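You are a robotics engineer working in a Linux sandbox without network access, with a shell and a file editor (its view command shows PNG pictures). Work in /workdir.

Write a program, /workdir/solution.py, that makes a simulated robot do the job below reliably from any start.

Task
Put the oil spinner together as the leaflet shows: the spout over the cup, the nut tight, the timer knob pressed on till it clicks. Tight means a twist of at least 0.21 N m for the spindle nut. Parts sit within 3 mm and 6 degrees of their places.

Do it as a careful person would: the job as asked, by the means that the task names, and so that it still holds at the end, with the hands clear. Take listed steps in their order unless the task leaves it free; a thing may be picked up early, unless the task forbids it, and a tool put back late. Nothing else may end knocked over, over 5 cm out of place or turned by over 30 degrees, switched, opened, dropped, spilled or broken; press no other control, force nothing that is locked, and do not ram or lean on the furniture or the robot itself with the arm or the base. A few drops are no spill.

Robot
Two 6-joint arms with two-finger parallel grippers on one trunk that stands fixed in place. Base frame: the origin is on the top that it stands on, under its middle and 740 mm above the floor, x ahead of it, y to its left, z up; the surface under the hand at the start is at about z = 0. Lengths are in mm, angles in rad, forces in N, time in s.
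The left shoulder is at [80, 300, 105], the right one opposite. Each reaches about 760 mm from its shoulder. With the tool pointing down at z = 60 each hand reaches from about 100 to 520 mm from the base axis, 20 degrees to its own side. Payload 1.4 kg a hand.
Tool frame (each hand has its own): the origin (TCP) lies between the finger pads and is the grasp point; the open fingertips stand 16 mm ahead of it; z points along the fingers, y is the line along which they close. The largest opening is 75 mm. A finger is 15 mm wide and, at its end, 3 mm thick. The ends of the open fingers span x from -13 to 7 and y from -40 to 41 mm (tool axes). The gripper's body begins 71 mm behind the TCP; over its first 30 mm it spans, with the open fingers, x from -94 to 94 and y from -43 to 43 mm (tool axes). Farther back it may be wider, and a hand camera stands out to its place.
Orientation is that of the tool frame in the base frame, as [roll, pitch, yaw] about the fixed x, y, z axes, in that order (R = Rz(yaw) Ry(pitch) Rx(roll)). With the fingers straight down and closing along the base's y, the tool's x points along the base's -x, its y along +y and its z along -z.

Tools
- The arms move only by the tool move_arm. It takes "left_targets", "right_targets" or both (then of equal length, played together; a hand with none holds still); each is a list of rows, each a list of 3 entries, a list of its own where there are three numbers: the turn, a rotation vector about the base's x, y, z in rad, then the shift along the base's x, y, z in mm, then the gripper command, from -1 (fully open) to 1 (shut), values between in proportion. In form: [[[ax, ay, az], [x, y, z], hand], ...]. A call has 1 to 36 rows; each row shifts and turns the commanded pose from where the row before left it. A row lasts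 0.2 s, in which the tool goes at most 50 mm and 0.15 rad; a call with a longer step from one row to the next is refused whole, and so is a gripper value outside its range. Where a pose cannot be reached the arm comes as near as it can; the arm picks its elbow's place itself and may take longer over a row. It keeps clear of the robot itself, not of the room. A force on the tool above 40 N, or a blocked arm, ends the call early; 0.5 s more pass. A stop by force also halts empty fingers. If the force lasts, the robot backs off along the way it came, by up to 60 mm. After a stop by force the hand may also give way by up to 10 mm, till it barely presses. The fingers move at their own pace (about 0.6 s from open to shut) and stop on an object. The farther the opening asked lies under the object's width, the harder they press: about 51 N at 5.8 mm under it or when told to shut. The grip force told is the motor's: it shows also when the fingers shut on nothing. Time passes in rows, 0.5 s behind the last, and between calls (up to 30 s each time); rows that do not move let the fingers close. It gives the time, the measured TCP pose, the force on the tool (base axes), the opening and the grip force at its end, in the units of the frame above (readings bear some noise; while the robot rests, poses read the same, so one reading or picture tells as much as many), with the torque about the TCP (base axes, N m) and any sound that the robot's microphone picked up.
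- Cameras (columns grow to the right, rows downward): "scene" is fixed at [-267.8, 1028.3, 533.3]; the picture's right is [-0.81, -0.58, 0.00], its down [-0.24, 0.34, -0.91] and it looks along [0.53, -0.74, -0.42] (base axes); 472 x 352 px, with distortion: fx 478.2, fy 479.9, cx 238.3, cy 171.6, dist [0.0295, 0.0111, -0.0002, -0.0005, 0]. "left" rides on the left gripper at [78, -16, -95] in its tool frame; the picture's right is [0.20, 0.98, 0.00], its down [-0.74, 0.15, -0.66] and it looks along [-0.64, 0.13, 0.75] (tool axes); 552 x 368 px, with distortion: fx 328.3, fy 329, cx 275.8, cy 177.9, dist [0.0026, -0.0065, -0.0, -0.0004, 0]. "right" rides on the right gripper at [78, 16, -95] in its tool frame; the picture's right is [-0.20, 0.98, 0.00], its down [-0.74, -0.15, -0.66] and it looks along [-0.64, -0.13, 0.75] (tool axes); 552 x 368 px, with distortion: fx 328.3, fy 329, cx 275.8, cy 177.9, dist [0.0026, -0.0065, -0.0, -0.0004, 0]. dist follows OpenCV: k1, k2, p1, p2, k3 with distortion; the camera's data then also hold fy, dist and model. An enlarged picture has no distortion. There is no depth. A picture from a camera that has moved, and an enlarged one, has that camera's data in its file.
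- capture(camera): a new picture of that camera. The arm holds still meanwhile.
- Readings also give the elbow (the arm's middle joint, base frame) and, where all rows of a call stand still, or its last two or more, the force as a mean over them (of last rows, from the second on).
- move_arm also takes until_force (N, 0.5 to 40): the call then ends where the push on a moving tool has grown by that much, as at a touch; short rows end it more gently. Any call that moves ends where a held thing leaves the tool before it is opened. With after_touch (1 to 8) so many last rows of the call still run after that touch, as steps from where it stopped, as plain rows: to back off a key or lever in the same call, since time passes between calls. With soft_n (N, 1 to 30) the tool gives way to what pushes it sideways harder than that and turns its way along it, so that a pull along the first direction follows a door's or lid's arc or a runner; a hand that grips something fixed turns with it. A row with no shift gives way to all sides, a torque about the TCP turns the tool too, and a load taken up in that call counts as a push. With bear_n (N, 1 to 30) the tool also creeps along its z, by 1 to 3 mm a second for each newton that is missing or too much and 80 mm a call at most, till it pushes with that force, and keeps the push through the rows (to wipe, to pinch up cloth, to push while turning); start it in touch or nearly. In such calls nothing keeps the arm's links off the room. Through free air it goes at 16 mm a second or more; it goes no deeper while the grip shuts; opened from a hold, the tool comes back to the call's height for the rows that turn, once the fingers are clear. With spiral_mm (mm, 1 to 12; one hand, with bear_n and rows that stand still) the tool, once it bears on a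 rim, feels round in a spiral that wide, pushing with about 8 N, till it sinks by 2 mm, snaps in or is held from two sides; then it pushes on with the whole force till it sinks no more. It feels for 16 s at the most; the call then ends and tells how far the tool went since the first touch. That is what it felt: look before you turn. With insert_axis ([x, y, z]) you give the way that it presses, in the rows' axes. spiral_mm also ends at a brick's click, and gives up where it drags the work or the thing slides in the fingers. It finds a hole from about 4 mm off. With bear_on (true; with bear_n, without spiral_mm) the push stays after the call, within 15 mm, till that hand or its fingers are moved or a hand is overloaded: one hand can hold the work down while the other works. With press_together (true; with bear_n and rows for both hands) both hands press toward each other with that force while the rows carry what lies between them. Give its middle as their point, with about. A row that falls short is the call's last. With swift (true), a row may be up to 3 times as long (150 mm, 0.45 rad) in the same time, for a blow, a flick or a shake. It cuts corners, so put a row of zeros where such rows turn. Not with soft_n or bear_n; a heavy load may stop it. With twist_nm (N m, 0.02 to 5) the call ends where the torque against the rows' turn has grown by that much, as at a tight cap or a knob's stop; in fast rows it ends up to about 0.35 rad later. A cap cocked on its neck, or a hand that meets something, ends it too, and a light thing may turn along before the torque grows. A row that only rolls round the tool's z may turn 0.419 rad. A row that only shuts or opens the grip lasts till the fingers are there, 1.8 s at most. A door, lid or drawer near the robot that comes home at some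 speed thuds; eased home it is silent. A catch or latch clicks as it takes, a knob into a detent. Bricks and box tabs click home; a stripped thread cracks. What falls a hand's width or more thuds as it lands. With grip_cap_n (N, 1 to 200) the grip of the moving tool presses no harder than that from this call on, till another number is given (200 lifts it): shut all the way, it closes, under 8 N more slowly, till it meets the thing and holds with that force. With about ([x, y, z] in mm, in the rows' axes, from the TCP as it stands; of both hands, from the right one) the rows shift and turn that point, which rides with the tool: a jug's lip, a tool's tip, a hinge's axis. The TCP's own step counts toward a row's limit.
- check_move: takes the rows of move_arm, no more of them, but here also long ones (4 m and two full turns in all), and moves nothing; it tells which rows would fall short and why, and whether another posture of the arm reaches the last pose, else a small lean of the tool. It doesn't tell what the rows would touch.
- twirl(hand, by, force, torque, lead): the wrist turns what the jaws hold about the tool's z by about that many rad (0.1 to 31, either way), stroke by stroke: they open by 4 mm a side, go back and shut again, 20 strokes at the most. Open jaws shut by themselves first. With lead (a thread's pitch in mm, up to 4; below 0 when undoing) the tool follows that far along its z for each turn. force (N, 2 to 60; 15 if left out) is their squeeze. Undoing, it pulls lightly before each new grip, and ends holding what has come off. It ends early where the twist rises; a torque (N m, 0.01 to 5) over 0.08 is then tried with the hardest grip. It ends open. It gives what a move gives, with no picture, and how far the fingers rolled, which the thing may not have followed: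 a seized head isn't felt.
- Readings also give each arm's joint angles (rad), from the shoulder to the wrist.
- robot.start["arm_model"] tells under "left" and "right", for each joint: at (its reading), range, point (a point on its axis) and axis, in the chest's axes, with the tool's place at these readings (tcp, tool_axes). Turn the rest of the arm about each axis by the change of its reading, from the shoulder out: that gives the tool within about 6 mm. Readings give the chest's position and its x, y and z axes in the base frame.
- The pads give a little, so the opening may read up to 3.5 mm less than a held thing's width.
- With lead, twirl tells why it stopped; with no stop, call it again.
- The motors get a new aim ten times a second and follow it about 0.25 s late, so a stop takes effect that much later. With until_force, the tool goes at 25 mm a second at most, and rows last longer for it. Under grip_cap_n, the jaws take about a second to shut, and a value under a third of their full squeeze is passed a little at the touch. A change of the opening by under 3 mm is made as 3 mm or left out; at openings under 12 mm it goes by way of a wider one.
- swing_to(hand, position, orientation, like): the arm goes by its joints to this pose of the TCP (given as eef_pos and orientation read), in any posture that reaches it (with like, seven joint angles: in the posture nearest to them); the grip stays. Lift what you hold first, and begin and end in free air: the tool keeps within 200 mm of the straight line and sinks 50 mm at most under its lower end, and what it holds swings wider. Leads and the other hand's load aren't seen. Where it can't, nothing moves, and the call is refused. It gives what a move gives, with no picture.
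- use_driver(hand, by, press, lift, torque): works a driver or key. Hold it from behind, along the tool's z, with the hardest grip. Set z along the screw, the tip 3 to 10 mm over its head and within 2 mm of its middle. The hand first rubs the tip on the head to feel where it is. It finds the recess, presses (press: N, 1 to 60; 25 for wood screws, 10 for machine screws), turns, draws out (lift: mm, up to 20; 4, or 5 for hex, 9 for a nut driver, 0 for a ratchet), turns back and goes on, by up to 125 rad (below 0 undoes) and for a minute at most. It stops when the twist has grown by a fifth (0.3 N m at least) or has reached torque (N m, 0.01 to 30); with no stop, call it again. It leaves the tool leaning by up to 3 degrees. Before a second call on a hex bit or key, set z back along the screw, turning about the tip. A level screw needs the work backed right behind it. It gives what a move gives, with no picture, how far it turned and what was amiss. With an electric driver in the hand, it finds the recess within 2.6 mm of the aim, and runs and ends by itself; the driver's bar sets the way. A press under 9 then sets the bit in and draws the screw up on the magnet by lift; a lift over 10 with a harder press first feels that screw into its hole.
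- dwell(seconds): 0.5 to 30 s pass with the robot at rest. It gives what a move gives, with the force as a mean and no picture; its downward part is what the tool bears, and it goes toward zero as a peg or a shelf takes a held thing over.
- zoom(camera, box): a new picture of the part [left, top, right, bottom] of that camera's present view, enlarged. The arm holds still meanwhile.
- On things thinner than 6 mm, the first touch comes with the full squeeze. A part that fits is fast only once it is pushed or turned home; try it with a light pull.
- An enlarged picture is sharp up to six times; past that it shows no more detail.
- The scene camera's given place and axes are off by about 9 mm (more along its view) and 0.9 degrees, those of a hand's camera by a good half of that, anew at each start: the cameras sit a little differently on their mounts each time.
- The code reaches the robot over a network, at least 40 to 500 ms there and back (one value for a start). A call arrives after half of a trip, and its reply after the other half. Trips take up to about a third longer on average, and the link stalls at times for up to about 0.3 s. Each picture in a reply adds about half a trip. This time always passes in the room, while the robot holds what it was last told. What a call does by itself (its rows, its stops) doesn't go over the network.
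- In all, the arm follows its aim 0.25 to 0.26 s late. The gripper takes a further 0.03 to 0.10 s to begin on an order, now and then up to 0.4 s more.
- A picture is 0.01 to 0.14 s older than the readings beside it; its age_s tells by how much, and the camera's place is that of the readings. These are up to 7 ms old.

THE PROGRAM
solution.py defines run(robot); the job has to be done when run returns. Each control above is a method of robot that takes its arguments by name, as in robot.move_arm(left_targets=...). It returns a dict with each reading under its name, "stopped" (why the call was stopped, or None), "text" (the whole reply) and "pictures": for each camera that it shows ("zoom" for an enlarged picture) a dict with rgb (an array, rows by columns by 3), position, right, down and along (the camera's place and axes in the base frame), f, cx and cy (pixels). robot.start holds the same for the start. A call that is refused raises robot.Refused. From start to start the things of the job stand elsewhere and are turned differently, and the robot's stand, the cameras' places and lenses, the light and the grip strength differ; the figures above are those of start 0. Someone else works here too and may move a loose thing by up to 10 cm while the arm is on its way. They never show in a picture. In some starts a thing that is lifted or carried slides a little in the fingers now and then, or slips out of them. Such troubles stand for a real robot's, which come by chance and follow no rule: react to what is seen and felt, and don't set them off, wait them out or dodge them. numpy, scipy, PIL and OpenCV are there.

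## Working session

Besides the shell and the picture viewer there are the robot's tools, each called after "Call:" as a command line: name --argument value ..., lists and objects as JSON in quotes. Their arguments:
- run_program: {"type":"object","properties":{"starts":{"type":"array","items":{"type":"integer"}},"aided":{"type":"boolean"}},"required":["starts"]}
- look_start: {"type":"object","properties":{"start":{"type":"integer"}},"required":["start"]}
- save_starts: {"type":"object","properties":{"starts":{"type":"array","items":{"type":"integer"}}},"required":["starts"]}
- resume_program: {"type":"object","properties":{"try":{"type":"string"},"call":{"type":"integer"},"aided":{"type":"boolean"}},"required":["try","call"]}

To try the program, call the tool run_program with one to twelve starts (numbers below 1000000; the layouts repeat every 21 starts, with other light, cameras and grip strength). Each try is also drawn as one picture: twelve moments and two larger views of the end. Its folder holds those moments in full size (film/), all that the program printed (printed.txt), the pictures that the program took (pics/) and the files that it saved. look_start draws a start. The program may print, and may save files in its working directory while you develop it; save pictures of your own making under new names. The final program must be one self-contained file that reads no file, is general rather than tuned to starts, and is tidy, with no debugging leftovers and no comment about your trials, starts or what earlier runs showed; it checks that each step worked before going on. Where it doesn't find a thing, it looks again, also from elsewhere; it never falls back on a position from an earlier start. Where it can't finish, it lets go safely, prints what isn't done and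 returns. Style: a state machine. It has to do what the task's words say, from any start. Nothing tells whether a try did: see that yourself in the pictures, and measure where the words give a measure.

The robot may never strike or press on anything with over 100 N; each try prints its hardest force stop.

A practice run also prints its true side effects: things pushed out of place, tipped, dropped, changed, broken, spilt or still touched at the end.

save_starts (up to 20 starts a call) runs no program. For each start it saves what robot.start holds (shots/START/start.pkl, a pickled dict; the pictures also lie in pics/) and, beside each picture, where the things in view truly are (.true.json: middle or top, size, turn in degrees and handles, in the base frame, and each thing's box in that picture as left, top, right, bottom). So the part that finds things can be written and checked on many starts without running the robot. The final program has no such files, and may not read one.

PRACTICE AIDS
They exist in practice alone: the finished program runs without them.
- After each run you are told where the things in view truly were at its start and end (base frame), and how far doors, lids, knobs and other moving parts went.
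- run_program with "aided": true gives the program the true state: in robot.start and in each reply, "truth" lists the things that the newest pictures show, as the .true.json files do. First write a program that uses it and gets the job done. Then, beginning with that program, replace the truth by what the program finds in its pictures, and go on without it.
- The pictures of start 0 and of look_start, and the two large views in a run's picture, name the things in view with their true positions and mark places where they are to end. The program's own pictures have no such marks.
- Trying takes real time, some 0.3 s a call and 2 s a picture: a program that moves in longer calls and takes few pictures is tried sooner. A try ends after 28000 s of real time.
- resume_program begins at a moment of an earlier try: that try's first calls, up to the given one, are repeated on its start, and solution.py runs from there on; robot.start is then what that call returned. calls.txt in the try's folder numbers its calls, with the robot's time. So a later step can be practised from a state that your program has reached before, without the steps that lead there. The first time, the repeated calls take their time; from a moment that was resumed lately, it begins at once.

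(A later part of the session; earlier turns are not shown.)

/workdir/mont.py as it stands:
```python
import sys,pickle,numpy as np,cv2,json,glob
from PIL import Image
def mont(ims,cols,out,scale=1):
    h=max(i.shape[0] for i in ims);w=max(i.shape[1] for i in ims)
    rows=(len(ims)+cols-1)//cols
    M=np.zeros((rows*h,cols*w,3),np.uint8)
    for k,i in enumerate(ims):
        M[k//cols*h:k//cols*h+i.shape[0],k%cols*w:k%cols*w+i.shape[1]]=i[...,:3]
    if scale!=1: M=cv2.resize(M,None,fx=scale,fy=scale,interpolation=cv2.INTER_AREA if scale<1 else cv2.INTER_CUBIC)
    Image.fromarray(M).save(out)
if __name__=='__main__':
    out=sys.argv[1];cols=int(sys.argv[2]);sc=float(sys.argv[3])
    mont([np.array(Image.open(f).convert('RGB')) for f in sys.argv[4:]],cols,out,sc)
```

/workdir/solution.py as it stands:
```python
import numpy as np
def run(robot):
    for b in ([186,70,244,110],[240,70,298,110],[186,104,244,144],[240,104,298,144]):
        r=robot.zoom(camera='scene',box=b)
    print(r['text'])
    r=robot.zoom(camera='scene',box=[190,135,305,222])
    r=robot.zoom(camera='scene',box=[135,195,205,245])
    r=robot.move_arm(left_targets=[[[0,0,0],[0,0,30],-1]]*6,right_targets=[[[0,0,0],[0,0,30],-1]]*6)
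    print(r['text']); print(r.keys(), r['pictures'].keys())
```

View /workdir/m1.png

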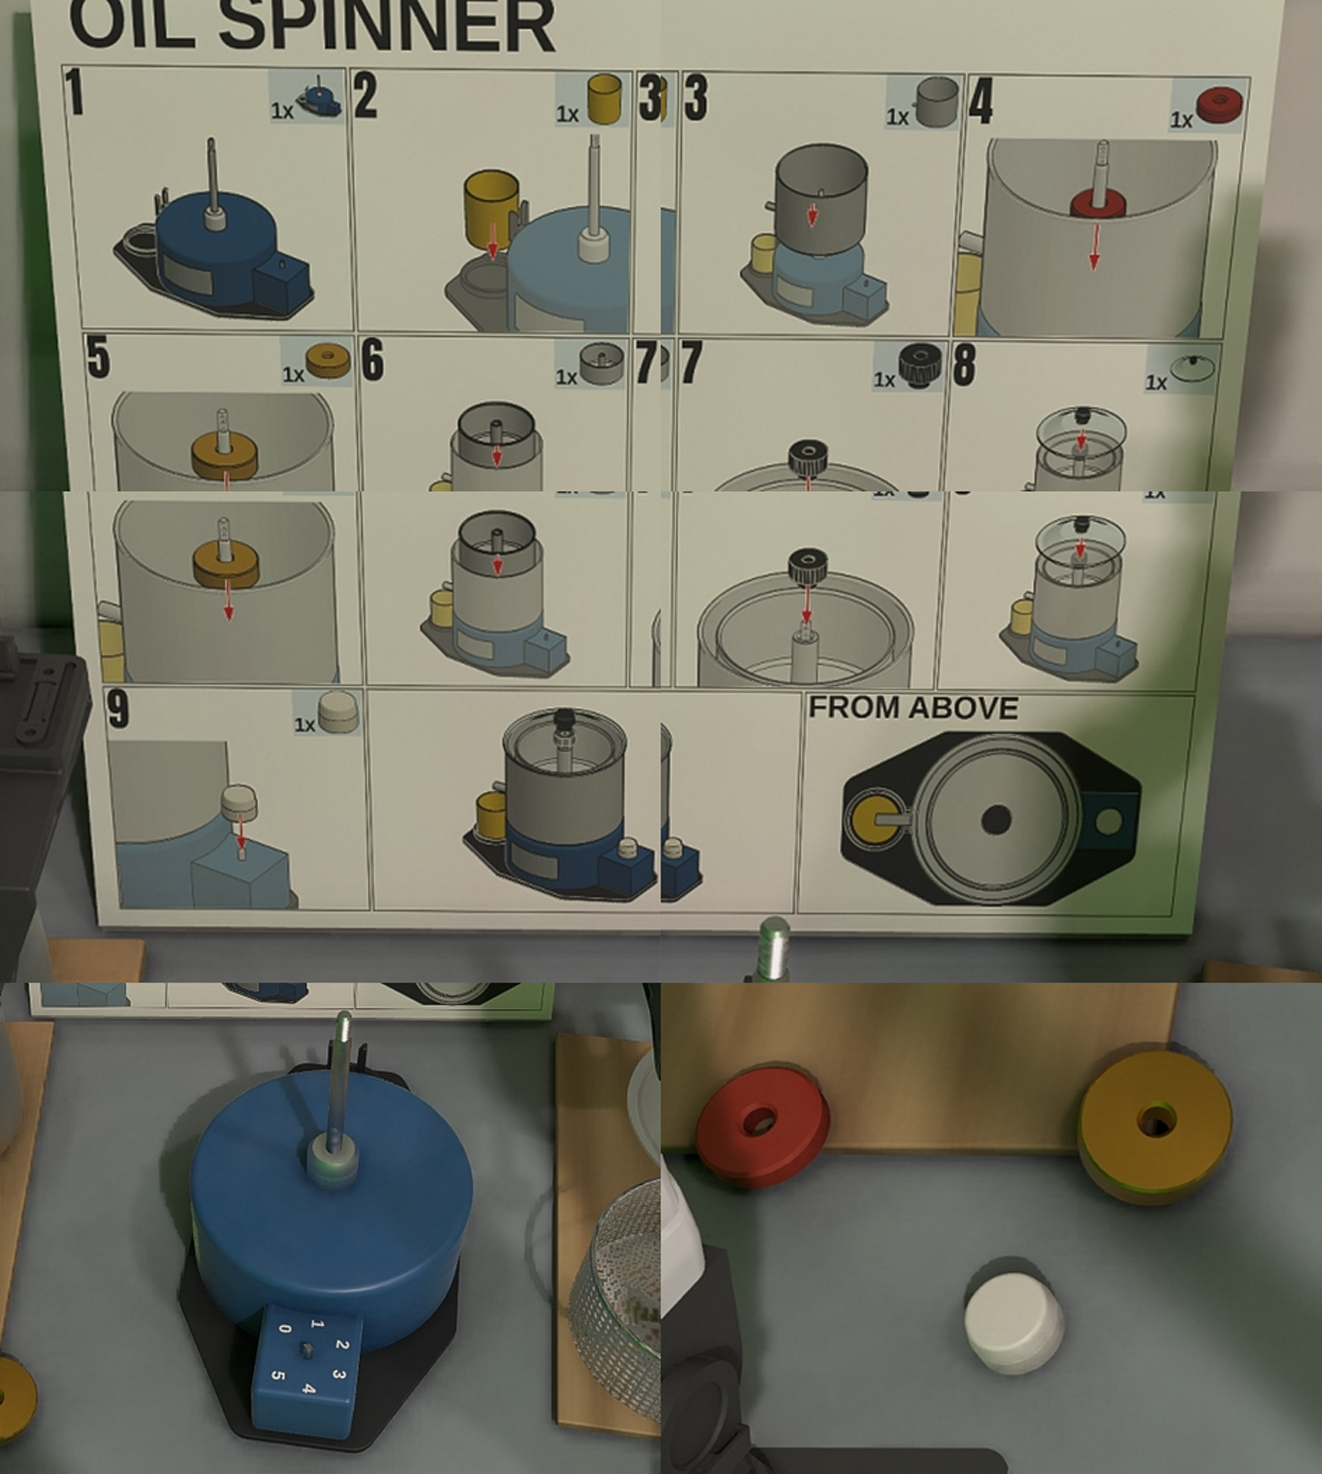

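```bash
cd /workdir; python3 - <<'E'
import pickle,numpy as np
from scipy.spatial.transform import Rotation as Rot
np.set_printoptions(precision=2,suppress=True,linewidth=150)
for s in [0,6,14,18]:
  d=pickle.load(open(f'shots/{s}/start.pkl','rb'))
  for h in ['left','right']:
    m=d['arm_model'][h]
    at=np.array(m['at']);P=np.array(m['point']);A=np.array(m['axis'])
    q=np.array([0,0,0,np.pi/2,np.pi/2,np.pi/2,0])
    R=np.eye(3);t=np.zeros(3);pts=[];axs=[]
    for i in range(7):
        pts.append(R@P[i]+t);axs.append(R@A[i])
        if i==2: continue
        Ri=Rot.from_rotvec(A[i]/np.linalg.norm(A[i])*(q[i]-at[i])).as_matrix()
        t=t+R@(P[i]-Ri@P[i]);R=R@Ri
    print(s,h,np.array(pts)[[0,1,3,4,5,6]].ravel(),'tcp',R@np.array(m['tcp'])+t)
    if s==0: print(np.array(axs).ravel(), (R@np.array(m['tool_axes']).T).ravel()*100)
    Rt=Rot.from_euler('xyz',d[h+'_orientation']).as_matrix();c=d['pictures'][h]
    print('   cam',Rt.T@(c['position']-d[h+'_eef_pos']),Rt.T@c['along']*100,c['f'],c['cx'],c['cy'],c['rgb'].shape,c['dist'])
E
```

```text
0 left [ 60.   300.   -40.9   80.   299.96   0.    79.96 299.95 264.03 324.95 299.97 323.98 364.5  299.98 250.04 325.01 300.03 214.78] tcp [280.93 300.01  83.74]
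[ 0.  0. -1. -0.  1.  0.  0.  0.  0. -0.  1. -0. -0.  1.  0.  1.  0.  0.  0. -0.  1.] [-100.     -0.     -0.01   -0.01  100.      0.      0.      0.01 -100.  ]
   cam [ 77.43 -15.26 -95.17] [-64.34  13.37  75.38] 328.3 275.8 177.9 (368, 552, 3) [ 0.   -0.01 -0.   -0.    0.  ]
0 right [  60.   -300.    -40.9    80.   -299.95    0.     79.98 -299.99  263.97  325.07 -300.03  323.97  364.57 -300.01  250.    325.01 -300.02  214.75] tcp [ 281.02 -300.02   83.76]
[ 0.  0.  1.  0.  1.  0.  0.  0.  0.  0.  1. -0.  0.  1. -0. -1.  0.  0. -0. -0. -1.] [-100.      0.01   -0.01    0.    100.     -0.01    0.01   -0.01 -100.  ]
   cam [ 78.43  16.31 -95.51] [-64.26 -13.35  75.45] 328.3 275.8 177.9 (368, 552, 3) [ 0.   -0.01 -0.   -0.    0.  ]
6 left [ 60.   300.   -40.9   79.96 299.95   0.    79.99 299.94 264.03 324.98 300.01 323.96 364.55 299.99 250.03 325.02 300.01 214.66] tcp [280.96 300.03  83.67]
   cam [ 77.   -16.51 -95.31] [-64.32  13.27  75.41] 328.3 275.8 177.9 (368, 552, 3) [ 0.   -0.01 -0.   -0.    0.  ]
6 right [  60.   -300.    -40.9    80.   -299.95    0.     79.97 -299.95  263.99  324.94 -299.98  324.03  364.49 -299.97  250.03  324.93 -299.94  214.71] tcp [ 281.01 -299.95   83.68]
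   cam [ 78.    16.76 -95.78] [-64.17 -13.38  75.51] 328.3 275.8 177.9 (368, 552, 3) [ 0.   -0.01 -0.   -0.    0.  ]
14 left [ 60.   300.   -40.9   80.   299.95   0.    80.02 299.97 264.09 324.94 300.02 324.05 364.45 300.03 250.01 324.94 300.03 214.71] tcp [280.98 299.97  83.78]
   cam [ 77.22 -16.66 -95.62] [-64.18  13.34  75.52] 328.3 275.8 177.9 (368, 552, 3) [ 0.   -0.01 -0.   -0.    0.  ]
14 right [  60.   -300.    -40.9    80.   -299.96    0.     80.01 -299.99  264.07  324.94 -300.01  324.03  364.45 -300.01  250.06  325.01 -299.99  214.71] tcp [ 280.98 -299.96   83.74]
   cam [ 77.72  16.49 -95.47] [-64.24 -13.15  75.5 ] 328.3 275.8 177.9 (368, 552, 3) [ 0.   -0.01 -0.   -0.    0.  ]
18 left [ 60.   300.   -40.9   80.04 299.94   0.    80.01 300.   264.04 324.95 299.95 324.08 364.5  300.05 250.02 325.02 299.98 214.77] tcp [281.04 299.99  83.78]
   cam [ 79.07 -16.06 -95.32] [-64.28  13.3   75.43] 328.3 275.8 177.9 (368, 552, 3) [ 0.   -0.01 -0.   -0.    0.  ]
18 right [  60.   -300.    -40.9    80.   -299.94    0.     79.95 -299.93  264.06  324.92 -299.94  324.01  364.45 -300.    250.06  325.02 -299.95  214.78] tcp [ 281.   -300.01   83.77]
   cam [ 77.44  15.83 -95.53] [-64.35 -13.39  75.36] 328.3 275.8 177.9 (368, 552, 3) [ 0.   -0.01 -0.   -0.    0.  ]
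```

```bash
mkdir -p /workdir/dev; cd /workdir/dev; cat > kin.py <<'E'
import numpy as np
from scipy.spatial.transform import Rotation as Rot
PI=np.pi
DOWN=np.diag([-1.,1,-1])
def rx(a): c,s=np.cos(a),np.sin(a); return np.array([[1,0,0],[0,c,-s],[0,s,c]])
def ry(a): c,s=np.cos(a),np.sin(a); return np.array([[c,0,s],[0,1,0],[-s,0,c]])
def rz(a): c,s=np.cos(a),np.sin(a); return np.array([[c,-s,0],[s,c,0],[0,0,1]])
def att(psi,alpha): return rz(psi)@ry(-alpha)@DOWN
SIDE={'left':1,'right':-1}
LO=np.array([-2.583,-1.536,0.035,-1.536,-1.536,-2.059]);HI=np.array([3.019,2.059,3.054,1.536,1.536,2.059])
FA=np.hypot(245,60);FB=np.arctan2(60,245)
def toq(h,j):
    s=SIDE[h]; return np.array([-s*j[0],j[1],j[3],j[4],s*(j[5]-PI/2),s*j[6]])
def fromq(h,q):
    s=SIDE[h]; return [-s*q[0],q[1],0,q[2],q[3],s*q[4]+PI/2,s*q[5]]
def fk(h,q,full=False):
    R1=rz(q[0]);sh=np.array([60,300*SIDE[h],105])+R1@[20,0,0]
    el=sh+R1@ry(q[1])@[0,0,264]
    w4=el+R1@ry(q[1]+q[2]-PI/2)@[245,0,60]
    R4=R1@ry(q[1]+q[2]+q[3]-PI)
    w=w4+R4@[0,0,-74]
    R=R4@rx(q[4])@rz(q[5])@DOWN
    p=w+R@[44,0,166.25]
    return (p,R,sh,el,w4,w) if full else (p,R)
def ik(h,p,R):
    w=p-R@[44,0,166.25]-[60,300*SIDE[h],105]
    f=np.arctan2(w[1],w[0]);r=np.hypot(w[0],w[1])-20
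    M=rz(-f)@R@DOWN
    b=np.arcsin(np.clip(-M[1,2],-1,1));th=np.arctan2(M[0,2],M[2,2]);c=np.arctan2(M[1,0],M[1,1])
    r4=r+74*np.sin(th);z4=w[2]+74*np.cos(th)
    d=np.hypot(r4,z4)
    if d>264+FA or d<30: return None
    a=np.arccos((264**2+d*d-FA*FA)/(2*264*d));e=np.arctan2(z4,r4)
    q2=PI/2-e-a
    fe=np.arctan2(z4-264*np.cos(q2),r4-264*np.sin(q2))
    q3=FB-fe+PI/2-q2
    return np.array([f,q2,q3,th+PI-q2-q3,b,c])
def margin(h,p,R):
    q=ik(h,p,R)
    if q is None: return -1
    m=np.minimum(q-LO,HI-q); m[2]=min(m[2],q[2]-FB-0.15)
    return m[1:].min()
E
python3 - <<'E'
from kin import *
import pickle
np.set_printoptions(precision=3,suppress=True,linewidth=150)
for s in [6,18]:
  d=pickle.load(open(f'../shots/{s}/start.pkl','rb'))
  for h in SIDE:
    q=toq(h,d[h+'_joint angles']);p,R=fk(h,q);print(p,d[h+'_eef_pos'],ik(h,p,R)-q)
for z in [20,130,235,300,365]:
  print('z',z)
  for r in [200,280,350,420,500,580]:
    out=[]
    for psi in [0,30,60,90,120]:
      ok=[a for a in range(-80,91,2) if margin('left',np.array([60+r,300,z]),att(np.radians(psi),np.radians(a)))>0.05]
      seg=[]
      for a in ok:
        if seg and a-seg[-1][1]<=2: seg[-1][1]=a
        else: seg.append([a,a])
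      out.append(f"psi{psi}:{seg}".replace(' ',''))
    print('  r',r,' '.join(out))
E
```

```text
[104.729 639.22  118.801] [104.5, 638.9, 118.4] [ 0.  0. -0.  0.  0.  0.]
[ 399.35  -295.967  126.752] [399.8, -295.5, 126.8] [ 0. -0.  0.  0.  0. -0.]
[387.991 219.921 123.008] [388.2, 219.8, 123.0] [ 0. -0.  0.  0.  0.  0.]
[ 396.969 -295.064  122.425] [397.3, -295.3, 122.4] [ 0.  0.  0. -0.  0. -0.]
z 20
  r 200 psi0:[[-42,52]] psi30:[[-46,62]] psi60:[[-60,64]] psi90:[[-80,38]] psi120:[[-80,8]]
  r 280 psi0:[[-28,60]] psi30:[[-32,70]] psi60:[[-46,80]] psi90:[[-72,46]] psi120:[[-80,4]]
  r 350 psi0:[[-18,78]] psi30:[[-20,82]] psi60:[[-34,84]] psi90:[[-66,50]] psi120:[[-80,2]]
  r 420 psi0:[[-6,82]] psi30:[[-8,86]] psi60:[[-18,90]] psi90:[[-58,54]] psi120:[[-76,0]]
  r 500 psi0:[[10,88]] psi30:[[10,90]] psi60:[[8,90]] psi90:[[-14,22]] psi120:[[-66,-2]]
  r 580 psi0:[[28,90]] psi30:[[30,90]] psi60:[[46,90]] psi90:[] psi120:[[-56,-28]]
z 130
  r 200 psi0:[[-10,72]] psi30:[[-12,88]] psi60:[[-18,64]] psi90:[[-38,30]] psi120:[[-78,8]]
  r 280 psi0:[[-6,82]] psi30:[[-8,88]] psi60:[[-14,80]] psi90:[[-44,36]] psi120:[[-80,4]]
  r 350 psi0:[[0,90]] psi30:[[0,90]] psi60:[[-4,84]] psi90:[[-38,32]] psi120:[[-80,2]]
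  r 420 psi0:[[8,90]] psi30:[[8,90]] psi60:[[10,90]] psi90:[] psi120:[[-76,0]]
  r 500 psi0:[[20,90]] psi30:[[22,90]] psi60:[[32,90]] psi90:[] psi120:[[-66,-18]]
  r 580 psi0:[[38,90]] psi30:[[42,90]] psi60:[[64,90]] psi90:[] psi120:[[-56,-48]]
z 235
  r 200 psi0:[[20,90]] psi30:[[24,88]] psi60:[] psi90:[] psi120:[]
  r 280 psi0:[[18,90]] psi30:[[20,90]] psi60:[[44,68]] psi90:[] psi120:[[-70,-44]]
  r 350 psi0:[[20,90]] psi30:[[22,90]] psi60:[[40,84]] psi90:[] psi120:[[-80,-32]]
  r 420 psi0:[[26,90]] psi30:[[28,90]] psi60:[[46,90]] psi90:[] psi120:[[-76,-34]]
  r 500 psi0:[[36,90]] psi30:[[40,90]] psi60:[[60,90]] psi90:[] psi120:[[-66,-46]]
  r 580 psi0:[[52,90]] psi30:[[56,90]] psi60:[[78,90]] psi90:[] psi120:[]
z 300
  r 200 psi0:[[36,90]] psi30:[[46,88]] psi60:[] psi90:[] psi120:[]
  r 280 psi0:[[32,90]] psi30:[[36,90]] psi60:[] psi90:[] psi120:[]
  r 350 psi0:[[32,90]] psi30:[[36,90]] psi60:[[68,84]] psi90:[] psi120:[[-80,-62]]
  r 420 psi0:[[36,90]] psi30:[[42,90]] psi60:[[64,90]] psi90:[] psi120:[[-76,-54]]
  r 500 psi0:[[48,90]] psi30:[[52,90]] psi60:[[74,90]] psi90:[] psi120:[[-66,-60]]
  r 580 psi0:[[62,90]] psi30:[[66,90]] psi60:[[86,90]] psi90:[] psi120:[]
z 365
  r 200 psi0:[[50,90]] psi30:[[70,88]] psi60:[] psi90:[] psi120:[]
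  r 280 psi0:[[44,90]] psi30:[[52,90]] psi60:[] psi90:[] psi120:[]
  r 350 psi0:[[46,90]] psi30:[[50,90]] psi60:[[84,84]] psi90:[] psi120:[]
  r 420 psi0:[[50,90]] psi30:[[54,90]] psi60:[[78,90]] psi90:[] psi120:[[-76,-70]]
  r 500 psi0:[[60,90]] psi30:[[66,90]] psi60:[[84,90]] psi90:[] psi120:[]
  r 580 psi0:[[72,90]] psi30:[[78,90]] psi60:[] psi90:[] psi120:[]
```

```bash
cd /workdir; cat > dev/xh.py <<'E'
import pickle
class X:
    def __init__(s,robot):
        s.r=robot;s.last=robot.start;s.log=[('start',{},robot.start)]
    def call(s,n,**k):
        r=getattr(s.r,n)(**k);s.log.append((n,k,r))
        if 'left_eef_pos' in r: s.last=r
        return r
    def pose(s,h): return np.array(s.last[h+'_eef_pos']),Rot.from_euler('xyz',s.last[h+'_orientation']).as_matrix()
    def line(s,h,p,R,g=-1,step=40,**k):
        p0,R0=s.pose(h);rv=Rot.from_matrix(R@R0.T).as_rotvec();d=np.array(p)-p0
        n=int(max(1,np.ceil(np.linalg.norm(d)/step),np.ceil(np.linalg.norm(rv)/0.14)))
        return s.call('move_arm',**{h+'_targets':[[(rv/n).tolist(),(d/n).tolist(),g]]*n},**k)
    def rel(s,h,d,g=-1,n=1,rv=(0,0,0),**k):
        return s.call('move_arm',**{h+'_targets':[[[x/n for x in rv],[x/n for x in d],g]]*n},**k)
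    def swing(s,h,p,R):
        q=ik(h,np.array(p,float),R)
        return s.call('swing_to',hand=h,position=[float(x) for x in p],orientation=Rot.from_matrix(R).as_euler('xyz').tolist(),like=[float(x) for x in fromq(h,q)])
    def err(s,h,p,R):
        p0,R0=s.pose(h);return np.round(p0-p,1),np.round(np.degrees(Rot.from_matrix(R0@R.T).as_rotvec()),1)
    def save(s): pickle.dump(s.log,open('log.pkl','wb'))
E
cat > mk.sh <<'E'
#!/bin/bash
cat /workdir/dev/kin.py /workdir/dev/xh.py "$@" > /workdir/solution.py
E
chmod +x mk.sh
cat > dev/e1.py <<'E'
def run(robot):
    import os; print(os.getcwd(),os.path.exists('/workdir/dev'))
    x=X(robot);D=np.radians
    p=np.array([380,-260,330.]);R=att(0,D(50))
    r=x.line('right',x.pose('right')[0]+[0,0,80],att(0,D(25)))
    r=x.swing('right',p,R);print(r['text']);print(x.err('right',p,R))
    for i in range(3):
        r=x.rel('right',[0,0,0]);print('zero',r['time'],x.err('right',p,R),r['right_contact_force'])
    for d in ([1,0,0],[0,1,0],[0,0,1]):
        for k in [1,1,1,1,-1,-1,-1,-1]:
            r=x.rel('right',np.array(d)*2.*k);print(d,k,r['time'],x.err('right',p,R),r['right_contact_force'])
    # gripper views
    p=np.array([330,-170,330.])
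    c=robot.start['pictures']['scene']
    for psi,al,g in [(0,50,-1),(90,90,-1),(90,90,1),(45,90,1),(0,90,1)]:
        P=p+([0,120,0] if psi==90 else [0,0,0]) if psi else p+[100,0,0]
        R=att(D(psi),D(al))
        if margin('right',P,R)<0.02: print('no',psi,al);continue
        x.swing('right',P,R);x.rel('right',[0,0,0],g);print(psi,al,x.err('right',P,R))
        q=P+R@[0,0,-90]-c['position'];u=c['cx']+c['f']*(q@c['right'])/(q@c['along']);v=c['cy']+c['f']*(q@c['down'])/(q@c['along'])
        x.call('zoom',camera='scene',box=[int(u-90),int(v-67),int(u+90),int(v+67)])
        x.call('capture',camera='right')
    x.save()
E
./mk.sh dev/e1.py
```

```text
(no output)
```

Call:
run_program --starts '[18]' --aided true

```text
start 18: the program crashed; ended at 31 s after 42 calls; force stops 0; side effects: none; picture: runs/004_start18/film.png
truly, at the start (base frame, mm): spinner motor base middle [337.0, -43.0, 111.0], turned 172.0 degrees; steel drum middle [440.0, 289.0, 72.0], turned -90.0 degrees; perforated basket middle [262.0, -272.0, 43.0], turned -99.0 degrees; rubber seal middle [205.0, 309.0, 14.0], turned -56.0 degrees; brass hub middle [205.0, 167.0, 15.0], turned 168.0 degrees; clear lid middle [435.0, -361.0, 38.0], turned -12.0 degrees; timer knob middle [135.0, 205.0, 11.0], turned 141.0 degrees; basket board middle [345.0, -335.0, 4.0], turned -99.0 degrees; drum board middle [370.0, 300.0, 4.0], turned -90.0 degrees; leaflet middle [645.0, -20.0, 133.0], turned -90.0 degrees; orange t-shirt middle [206.0, 568.0, 34.0], its own corners (two of the hem, then the upper outer ends) [[250.0, 554.0, 1.0], [194.0, 551.0, 2.0], [102.0, 546.0, 1.0], [254.0, 619.0, 1.0]], the middle of its top edge [169.0, 572.0, 55.0], 19% lying open; folded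 blue t-shirt middle [600.0, 605.0, 31.0], turned -89.0 degrees
truly, at the end (base frame, mm): spinner motor base middle [337.0, -43.0, 111.0], turned 172.0 degrees; steel drum middle [440.0, 289.0, 72.0], turned -90.0 degrees; perforated basket middle [262.0, -272.0, 43.0], turned -99.0 degrees; rubber seal middle [205.0, 309.0, 14.0], turned -56.0 degrees; brass hub middle [205.0, 167.0, 15.0], turned 168.0 degrees; clear lid middle [435.0, -361.0, 38.0], turned -12.0 degrees; spindle nut middle [192.0, -397.0, 20.0], turned 101.0 degrees; timer knob middle [135.0, 205.0, 11.0], turned 141.0 degrees; drum board middle [370.0, 300.0, 4.0], turned -90.0 degrees; leaflet middle [645.0, -20.0, 133.0], turned -90.0 degrees; orange t-shirt middle [206.0, 568.0, 34.0], its own corners (two of the hem, then the upper outer ends) [[250.0, 554.0, 1.0], [194.0, 551.0, 2.0], [102.0, 546.0, 1.0], [254.0, 619.0, 1.0]], the middle of its top edge [169.0, 572.0, 55.0], 19% lying open; basket board middle [345.0, -335.0, 4.0], turned -99.0 degrees; folded blue t-shirt middle [600.0, 605.0, 31.0], turned -89.0 degrees
), array([-0.2,  0.6,  0.5])) [0.1, 0.3, 0.6]
[0, 1, 0] -1 16.1 (array([ 2. ,  6.1, -2.9]), array([-0.2,  0.6,  0.4])) [0.5, 1.1, 1.5]
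[0, 1, 0] -1 16.9 (array([ 2.4,  3.6, -2.7]), array([-0.2,  0.6, -0.2])) [1.3, 1.0, -0.3]
[0, 1, 0] -1 17.7 (array([ 2.4,  1.1, -2.7]), array([-0.1,  0.5, -0.5])) [1.4, 0.7, 1.5]
[0, 0, 1] 1 18.5 (array([ 2.3,  1.2, -2.6]), array([-0.1,  0.6, -0.4])) [0.1, 1.0, -1.6]
[0, 0, 1] 1 19.3 (array([ 2.2,  1.2, -0.4]), array([-0.1,  0.3, -0.4])) [0.3, 0.7, -1.8]
[0, 0, 1] 1 20.1 (array([1.2, 0.1, 3.3]), array([-0. , -0. , -0.6])) [-0.6, 0.3, -2.4]
[0, 0, 1] 1 20.9 (array([ 0.3, -0.1,  6.6]), array([ 0.1, -0.3, -0.4])) [-0.6, -0.3, -3.3]
[0, 0, 1] -1 21.7 (array([-0.1, -0.2,  6.6]), array([ 0.1, -0.3, -0.4])) [-0.4, -0.1, -1.1]
[0, 0, 1] -1 22.5 (array([ 0. , -0.2,  6.6]), array([ 0.1, -0.3, -0.4])) [0.4, 0.4, 1.0]
[0, 0, 1] -1 23.3 (array([-0.2, -0.1,  4.1]), array([-0. ,  0.1, -0.5])) [0.1, 0.2, 0.8]
[0, 0, 1] -1 24.2 (array([-0.6, -0.4, -1.3]), array([-0.2,  0.9, -0.6])) [2.5, 0.4, 1.8]
0 50 (array([ 0.9,  3.1, -3.9]), array([-0.1,  0.4,  1. ]))
90 90 (array([ 3.1,  2.2, -1.3]), array([-0.1,  1.8, -0.5]))
90 90 (array([ 3.8,  2.3, -1.4]), array([-0.1,  0.4, -0.5]))
Traceback (most recent call last):
  File "solution.py", line 82, in run
    x.swing('right',P,R);x.rel('right',[0,0,0],g);print(psi,al,x.err('right',P,R))
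    ~~~~~~~^^^^^^^^^^^^^
  File "solution.py", line 60, in swing
    return s.call('swing_to',hand=h,position=[float(x) for x in p],orientation=Rot.from_matrix(R).as_euler('xyz').tolist(),like=[float(x) for x in fromq(h,q)])
           ~~~~~~^^^^^^^^^^^^^^^^^^^^^^^^^^^^^^^^^^^^^^^^^^^^^^^^^^^^^^^^^^^^^^^^^^^^^^^^^^^^^^^^^^^^^^^^^^^^^^^^^^^^^^^^^^^^^^^^^^^^^^^^^^^^^^^^^^^^^^^^^^^^^^
  File "solution.py", line 48, in call
    r=getattr(s.r,n)(**k);s.log.append((n,k,r))
Refused: it found no way there; nothing moved
```

```bash
cd /workdir; head -42 runs/004*/printed.txt | sed 's/array//g'; python3 mont.py m1.png 3 0.9 runs/004*/pics/*zoom.png $(ls runs/004*/pics/*right.png | tail -3); ls runs/004*/pics runs/004*/
```

```text
/workdir/runs/004_start18 True
time: 2.4
left_eef_pos: [388.3, 219.9, 122.9]
left_orientation: [-3.133, -0.012, 3.136]
left_contact_force: [-0.3, 0.1, -1.2]
left_ft_torque: [-0.02, 0.01, -0.02]
left_finger_gap: 75.0
left_gripper_force: 0.1
left_joint angles: [0.208, 0.436, 0.0, 1.302, 1.414, 1.56, 0.202]
left_elbow: [188.9, 273.0, 344.0]
right_eef_pos: [373.6, -257.7, 338.0]
right_orientation: [3.135, 0.895, -3.114]
right_contact_force: [-3.0, -1.5, 0.4]
right_ft_torque: [0.02, -0.04, 0.07]
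right_finger_gap: 75.0
right_gripper_force: 0.1
right_joint angles: [0.178, -0.22, 0.0, 1.342, 1.129, 1.681, 0.094]
right_elbow: [23.0, -306.8, 362.9]
chest position: [0.1, 0.0, 105.0]
chest axes: [[1.0, 0.0, 0.0001], [0.0, 1.0, 0.0], [-0.0001, 0.0, 1.0]]
head pan, tilt: [-0.009, 0.941]
(([-6.4,  2.3,  8. ]), ([ 0.3, -1.3,  1.9]))
zero 3.2 (([-1.4,  1.1,  1.9]), ([-0.1, -0.2,  0.9])) [-0.4, 0.2, 0.4]
zero 4.0 (([-1.4,  1.1,  1.8]), ([-0.1, -0.2,  0.9])) [-0.8, -0.3, 1.0]
zero 4.8 (([-1.4,  1.1,  1.8]), ([-0.1, -0.2,  0.9])) [-0.6, 0.2, 0.8]
[1, 0, 0] 1 5.6 (([-0.8,  1.1,  1. ]), ([-0.1, -0.1,  0.8])) [-1.0, 0.4, -0.1]
[1, 0, 0] 1 6.4 (([ 0.6,  0.7, -0.6]), ([-0.1,  0.3,  0.7])) [-1.8, -0.6, -1.4]
[1, 0, 0] 1 7.2 (([ 1.5,  1. , -1.9]), ([-0.2,  0.5,  0.8])) [-1.0, 0.0, -1.0]
[1, 0, 0] 1 8.0 (([ 3. ,  0.8, -3.4]), ([-0.3,  0.8,  0.7])) [-0.2, -0.3, -2.0]
[1, 0, 0] -1 8.8 (([ 3.1,  1. , -3.5]), ([-0.3,  0.8,  0.7])) [-0.9, -0.8, -1.8]
[1, 0, 0] -1 9.6 (([ 3. ,  1.3, -3.4]), ([-0.3,  0.8,  0.8])) [-0.2, -0.3, -0.6]
[1, 0, 0] -1 10.4 (([ 2.9,  1. , -3.3]), ([-0.3,  0.8,  0.7])) [0.3, 0.1, 0.6]
[1, 0, 0] -1 11.2 (([ 2.8,  1.9, -3.5]), ([-0.3,  0.8,  0.8])) [0.9, -0.2, 0.0]
[0, 1, 0] 1 12.1 (([ 2.7,  2.3, -3.4]), ([-0.3,  0.7,  0.6])) [0.6, -0.3, 0.5]
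[0, 1, 0] 1 12.9 (([ 2.5,  4.1, -3.1]), ([-0.2,  0.7,  0.6])) [1.4, 0.1, 0.5]
[0, 1, 0] 1 13.7 (([ 2. ,  5.9, -3.4]), ([-0.2,  0.7,  0.6])) [1.3, -1.0, 0.4]
[0, 1, 0] 1 14.5 (([ 1.9,  8.2, -2.9]), ([-0.1,  0.6,  0.7])) [0.4, -0.9, -1.2]
[0, 1, 0] -1 15.3 (([ 1.7,  7.2, -3.1]), ([-0.2,  0.6,  0.5])) [0.1, 0.3, 0.6]
[0, 1, 0] -1 16.1 (([ 2. ,  6.1, -2.9]), ([-0.2,  0.6,  0.4])) [0.5, 1.1, 1.5]
[0, 1, 0] -1 16.9 (([ 2.4,  3.6, -2.7]), ([-0.2,  0.6, -0.2])) [1.3, 1.0, -0.3]
[0, 1, 0] -1 17.7 (([ 2.4,  1.1, -2.7]), ([-0.1,  0.5, -0.5])) [1.4, 0.7, 1.5]
[0, 0, 1] 1 18.5 (([ 2.3,  1.2, -2.6]), ([-0.1,  0.6, -0.4])) [0.1, 1.0, -1.6]
runs/004_start18/:
calls.txt
film
film.png
pics
printed.txt
solution.py

runs/004_start18/pics:
000_left.json
000_left.png
000_right.json
000_right.png
000_scene.json
000_scene.png
036_zoom.json
036_zoom.png
037_right.json
037_right.png
041_zoom.json
041_zoom.png
042_right.json
042_right.png
045_zoom.json
045_zoom.png
046_right.json
046_right.png
```

View /workdir/m1.png

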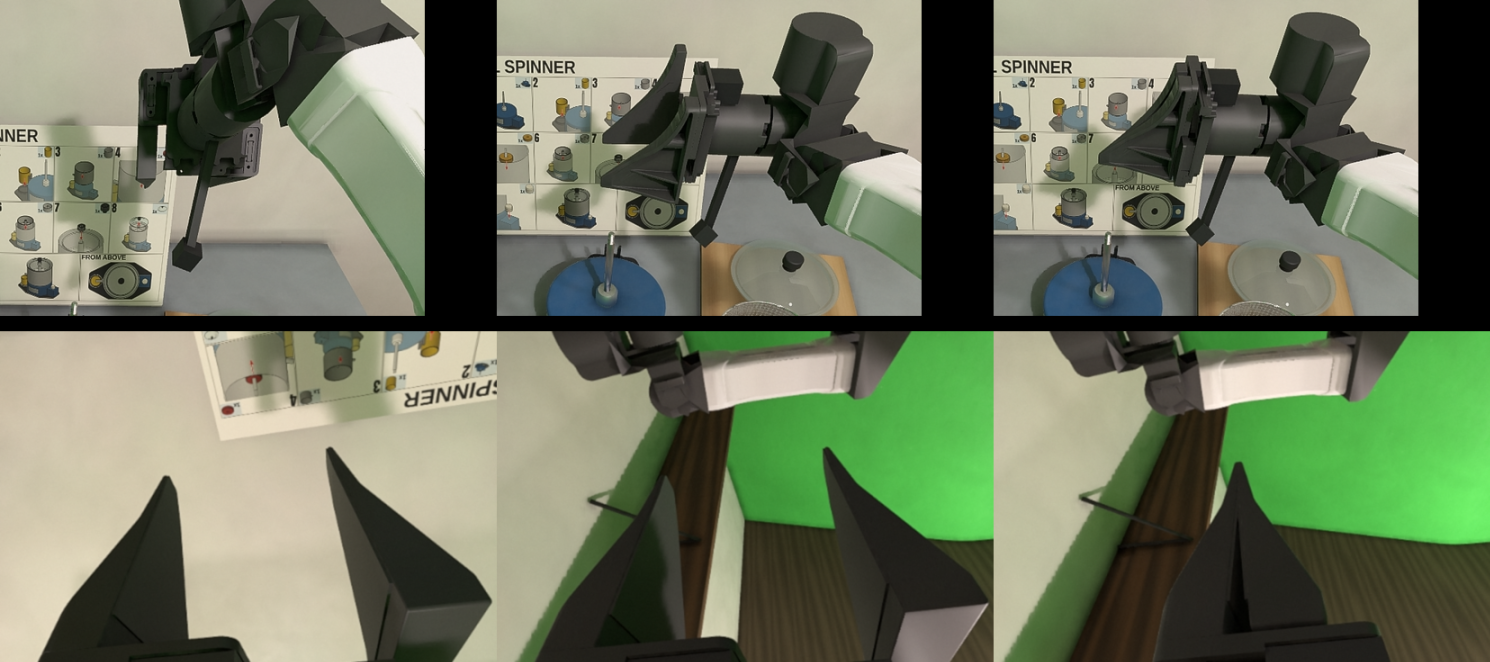

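```bash
cd /workdir; cat > dev/e2.py <<'E'
def run(robot):
    x=X(robot);D=np.radians
    for h in SIDE:
        x.line(h,x.pose(h)[0]+[-10,0,70],att(0,D(15)))
        x.line(h,x.pose(h)[0]+[0,0,180],att(0,D(60)))
        x.line(h,np.array([300,300*SIDE[h],560]),att(0,D(100)))
    r=x.call('capture',camera='scene')
    for t in r['truth']:
        if t['name'].split()[-1] in 'base drum basket seal hub cup lid nut knob'.split():
            b=t['box'];u,v=(b[0]+b[2])/2,(b[1]+b[3])/2
            w=max((b[2]-b[0])*1.15,(b[3]-b[1])*1.15*472/352,60);hh=w*352/472
            r=x.call('zoom',camera='scene',box=[u-w/2,v-hh/2,u+w/2,v+hh/2]);r['name']=t['name'];r['t']=t
    x.save()
E
./mk.sh dev/e2.py; python3 -c "
import json;print(json.load(open('shots/17/pics/000_scene.true.json'))['things'][0])"
```

```text
{'name': 'spinner motor base', 'centre': [246.0, -15.0, 111.0], 'size': [313.0, 184.0, 222.0], 'yaw': 159.0, 'tilt': 0, 'foot_top_z': [0.0, 222.0], 'box': [107, 125, 237, 231]}
```

Call:
run_program --starts '[0,17]' --aided true

```text
start 0: the program crashed; ended at 10 s after 7 calls; force stops 0; side effects: none; picture: runs/005_start0/film.png
truly, at the start (base frame, mm): spinner motor base middle [305.0, 169.0, 111.0], turned 4.0 degrees; steel drum middle [441.0, 545.0, 72.0], turned 77.0 degrees; perforated basket middle [278.0, -90.0, 43.0], turned -90.0 degrees; rubber seal middle [236.0, 507.0, 14.0], turned -103.0 degrees; brass hub middle [166.0, 448.0, 12.0], turned -12.0 degrees; oil cup middle [283.0, 607.0, 36.0], turned 72.0 degrees; clear lid middle [518.0, -175.0, 38.0], turned 60.0 degrees; spindle nut middle [110.0, -65.0, 12.0], turned 103.0 degrees; timer knob middle [82.0, 470.0, 11.0], turned 141.0 degrees; basket board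 middle [370.0, -140.0, 4.0], turned -90.0 degrees; drum board middle [358.0, 507.0, 4.0], turned -90.0 degrees; leaflet middle [645.0, 180.0, 133.0], turned -90.0 degrees
truly, at the end (base frame, mm): spinner motor base middle [305.0, 169.0, 111.0], turned 4.0 degrees; steel drum middle [441.0, 545.0, 72.0], turned 77.0 degrees; perforated basket middle [278.0, -90.0, 43.0], turned -90.0 degrees; rubber seal middle [236.0, 507.0, 14.0], turned -103.0 degrees; brass hub middle [166.0, 448.0, 12.0], turned -12.0 degrees; oil cup middle [283.0, 607.0, 36.0], turned 72.0 degrees; clear lid middle [518.0, -175.0, 38.0], turned 60.0 degrees; spindle nut middle [110.0, -65.0, 12.0], turned 103.0 degrees; timer knob middle [82.0, 470.0, 11.0], turned 141.0 degrees
Traceback (most recent call last):
  File "solution.py", line 73, in run
    b=t['box'];u,v=(b[0]+b[2])/2,(b[1]+b[3])/2
      ~^^^^^^^
KeyError: 'box'

start 17: the program crashed; ended at 10 s after 7 calls; force stops 0; side effects: none; picture: runs/005_start17/film.png
truly, at the start (base frame, mm): spinner motor base middle [246.0, -15.0, 111.0], turned 159.0 degrees; steel drum middle [471.0, 299.0, 72.0], turned -175.0 degrees; perforated basket middle [232.0, -324.0, 43.0], turned -46.0 degrees; rubber seal middle [217.0, 289.0, 14.0], turned 62.0 degrees; brass hub middle [288.0, 289.0, 16.0], turned -92.0 degrees; oil cup middle [277.0, 385.0, 36.0], turned -92.0 degrees; clear lid middle [536.0, -364.0, 38.0], turned -81.0 degrees; spindle nut middle [205.0, -479.0, 20.0], turned -132.0 degrees; timer knob middle [212.0, 368.0, 19.0], turned 152.0 degrees; drum board middle [363.0, 296.0, 4.0], turned -92.0 degrees; basket board middle [360.0, -351.0, 4.0], turned -89.0 degrees; orange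 t-shirt middle [206.0, 568.0, 34.0], its own corners (two of the hem, then the upper outer ends) [[250.0, 554.0, 1.0], [194.0, 551.0, 2.0], [102.0, 546.0, 1.0], [254.0, 619.0, 1.0]], the middle of its top edge [169.0, 572.0, 55.0], 19% lying open; leaflet middle [645.0, -20.0, 133.0], turned -90.0 degrees; folded blue t-shirt middle [600.0, 605.0, 31.0], turned -89.0 degrees; folded blue t-shirt middle [610.0, 609.0, 10.0], turned -91.0 degrees
truly, at the end (base frame, mm): spinner motor base middle [246.0, -15.0, 111.0], turned 159.0 degrees; steel drum middle [471.0, 299.0, 72.0], turned -175.0 degrees; perforated basket middle [232.0, -324.0, 43.0], turned -46.0 degrees; rubber seal middle [217.0, 289.0, 14.0], turned 62.0 degrees; brass hub middle [288.0, 289.0, 16.0], turned -92.0 degrees; oil cup middle [277.0, 385.0, 36.0], turned -92.0 degrees; clear lid middle [536.0, -364.0, 38.0], turned -81.0 degrees; spindle nut middle [205.0, -479.0, 20.0], turned -132.0 degrees; timer knob middle [212.0, 368.0, 19.0], turned 152.0 degrees
Traceback (most recent call last):
  File "solution.py", line 73, in run
    b=t['box'];u,v=(b[0]+b[2])/2,(b[1]+b[3])/2
      ~^^^^^^^
KeyError: 'box'
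```

```bash
cd /workdir; python3 - <<'E'
s=open('dev/e2.py').read()
s=s.replace("""            b=t['box'];u,v=(b[0]+b[2])/2,(b[1]+b[3])/2
            w=max((b[2]-b[0])*1.15,(b[3]-b[1])*1.15*472/352,60);hh=w*352/472
""","""            c=r0['pictures']['scene'];q=np.array(t['centre'])-c['position'];z=q@c['along']
            u=c['cx']+c['f']*(q@c['right'])/z;v=c['cy']+c['f']*(q@c['down'])/z
            w=max(max(t['size'])*1.35*c['f']/z,60);hh=w*352/472
            u=np.clip(u,w/2,472-w/2);v=np.clip(v,hh/2,352-hh/2)
""").replace("r=x.call('capture',camera='scene')","r0=r=x.call('capture',camera='scene')")
open('dev/e2.py','w').write(s)
E
./mk.sh dev/e2.py
```

```text
(no output)
```

Call:
run_program --starts '[0,17]' --aided true

```text
start 0: the program ran to its end; ended at 11 s after 16 calls; force stops 0; side effects: none; picture: runs/006_start0/film.png
truly, at the start (base frame, mm): spinner motor base middle [305.0, 169.0, 111.0], turned 4.0 degrees; steel drum middle [441.0, 545.0, 72.0], turned 77.0 degrees; perforated basket middle [278.0, -90.0, 43.0], turned -90.0 degrees; rubber seal middle [236.0, 507.0, 14.0], turned -103.0 degrees; brass hub middle [166.0, 448.0, 12.0], turned -12.0 degrees; oil cup middle [283.0, 607.0, 36.0], turned 72.0 degrees; clear lid middle [518.0, -175.0, 38.0], turned 60.0 degrees; spindle nut middle [110.0, -65.0, 12.0], turned 103.0 degrees; timer knob middle [82.0, 470.0, 11.0], turned 141.0 degrees; basket board middle [370.0, -140.0, 4.0], turned -90.0 degrees; drum board middle [358.0, 507.0, 4.0], turned -90.0 degrees; leaflet middle [645.0, 180.0, 133.0], turned -90.0 degrees
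truly, at the end (base frame, mm): spinner motor base middle [305.0, 169.0, 111.0], turned 4.0 degrees; steel drum middle [441.0, 545.0, 72.0], turned 77.0 degrees; perforated basket middle [278.0, -90.0, 43.0], turned -90.0 degrees; rubber seal middle [236.0, 507.0, 14.0], turned -103.0 degrees; brass hub middle [166.0, 448.0, 12.0], turned -12.0 degrees; oil cup middle [283.0, 607.0, 36.0], turned 72.0 degrees; clear lid middle [518.0, -175.0, 38.0], turned 60.0 degrees; spindle nut middle [110.0, -65.0, 12.0], turned 103.0 degrees; timer knob middle [82.0, 470.0, 11.0], turned 141.0 degrees

start 17: the program ran to its end; ended at 11 s after 16 calls; force stops 0; side effects: none; picture: runs/006_start17/film.png
truly, at the start (base frame, mm): spinner motor base middle [246.0, -15.0, 111.0], turned 159.0 degrees; steel drum middle [471.0, 299.0, 72.0], turned -175.0 degrees; perforated basket middle [232.0, -324.0, 43.0], turned -46.0 degrees; rubber seal middle [217.0, 289.0, 14.0], turned 62.0 degrees; brass hub middle [288.0, 289.0, 16.0], turned -92.0 degrees; oil cup middle [277.0, 385.0, 36.0], turned -92.0 degrees; clear lid middle [536.0, -364.0, 38.0], turned -81.0 degrees; spindle nut middle [205.0, -479.0, 20.0], turned -132.0 degrees; timer knob middle [212.0, 368.0, 19.0], turned 152.0 degrees; drum board middle [363.0, 296.0, 4.0], turned -92.0 degrees; basket board middle [360.0, -351.0, 4.0], turned -89.0 degrees; orange t-shirt middle [206.0, 568.0, 34.0], its own corners (two of the hem, then the upper outer ends) [[250.0, 554.0, 1.0], [194.0, 551.0, 2.0], [102.0, 546.0, 1.0], [254.0, 619.0, 1.0]], the middle of its top edge [169.0, 572.0, 55.0], 19% lying open; leaflet middle [645.0, -20.0, 133.0], turned -90.0 degrees; folded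 blue t-shirt middle [600.0, 605.0, 31.0], turned -89.0 degrees; folded blue t-shirt middle [610.0, 609.0, 10.0], turned -91.0 degrees
truly, at the end (base frame, mm): spinner motor base middle [246.0, -15.0, 111.0], turned 159.0 degrees; steel drum middle [471.0, 299.0, 72.0], turned -175.0 degrees; perforated basket middle [232.0, -324.0, 43.0], turned -46.0 degrees; rubber seal middle [217.0, 289.0, 14.0], turned 62.0 degrees; brass hub middle [288.0, 289.0, 16.0], turned -92.0 degrees; oil cup middle [277.0, 385.0, 36.0], turned -92.0 degrees; clear lid middle [536.0, -364.0, 38.0], turned -81.0 degrees; spindle nut middle [205.0, -479.0, 20.0], turned -132.0 degrees; timer knob middle [212.0, 368.0, 19.0], turned 152.0 degrees
```

```bash
cd /workdir; python3 mont.py m1.png 3 1 runs/006_start0/pics/*zoom.png;python3 mont.py m2.png 3 1 runs/006_start17/pics/*zoom.png; ls runs/006*/pics/*zoom.png | xargs -n1 basename | tr '\n' ' '
```

```text
009_zoom.png 010_zoom.png 011_zoom.png 012_zoom.png 013_zoom.png 014_zoom.png 015_zoom.png 016_zoom.png 017_zoom.png 009_zoom.png 010_zoom.png 011_zoom.png 012_zoom.png 013_zoom.png 014_zoom.png 015_zoom.png 016_zoom.png 017_zoom.png 
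```

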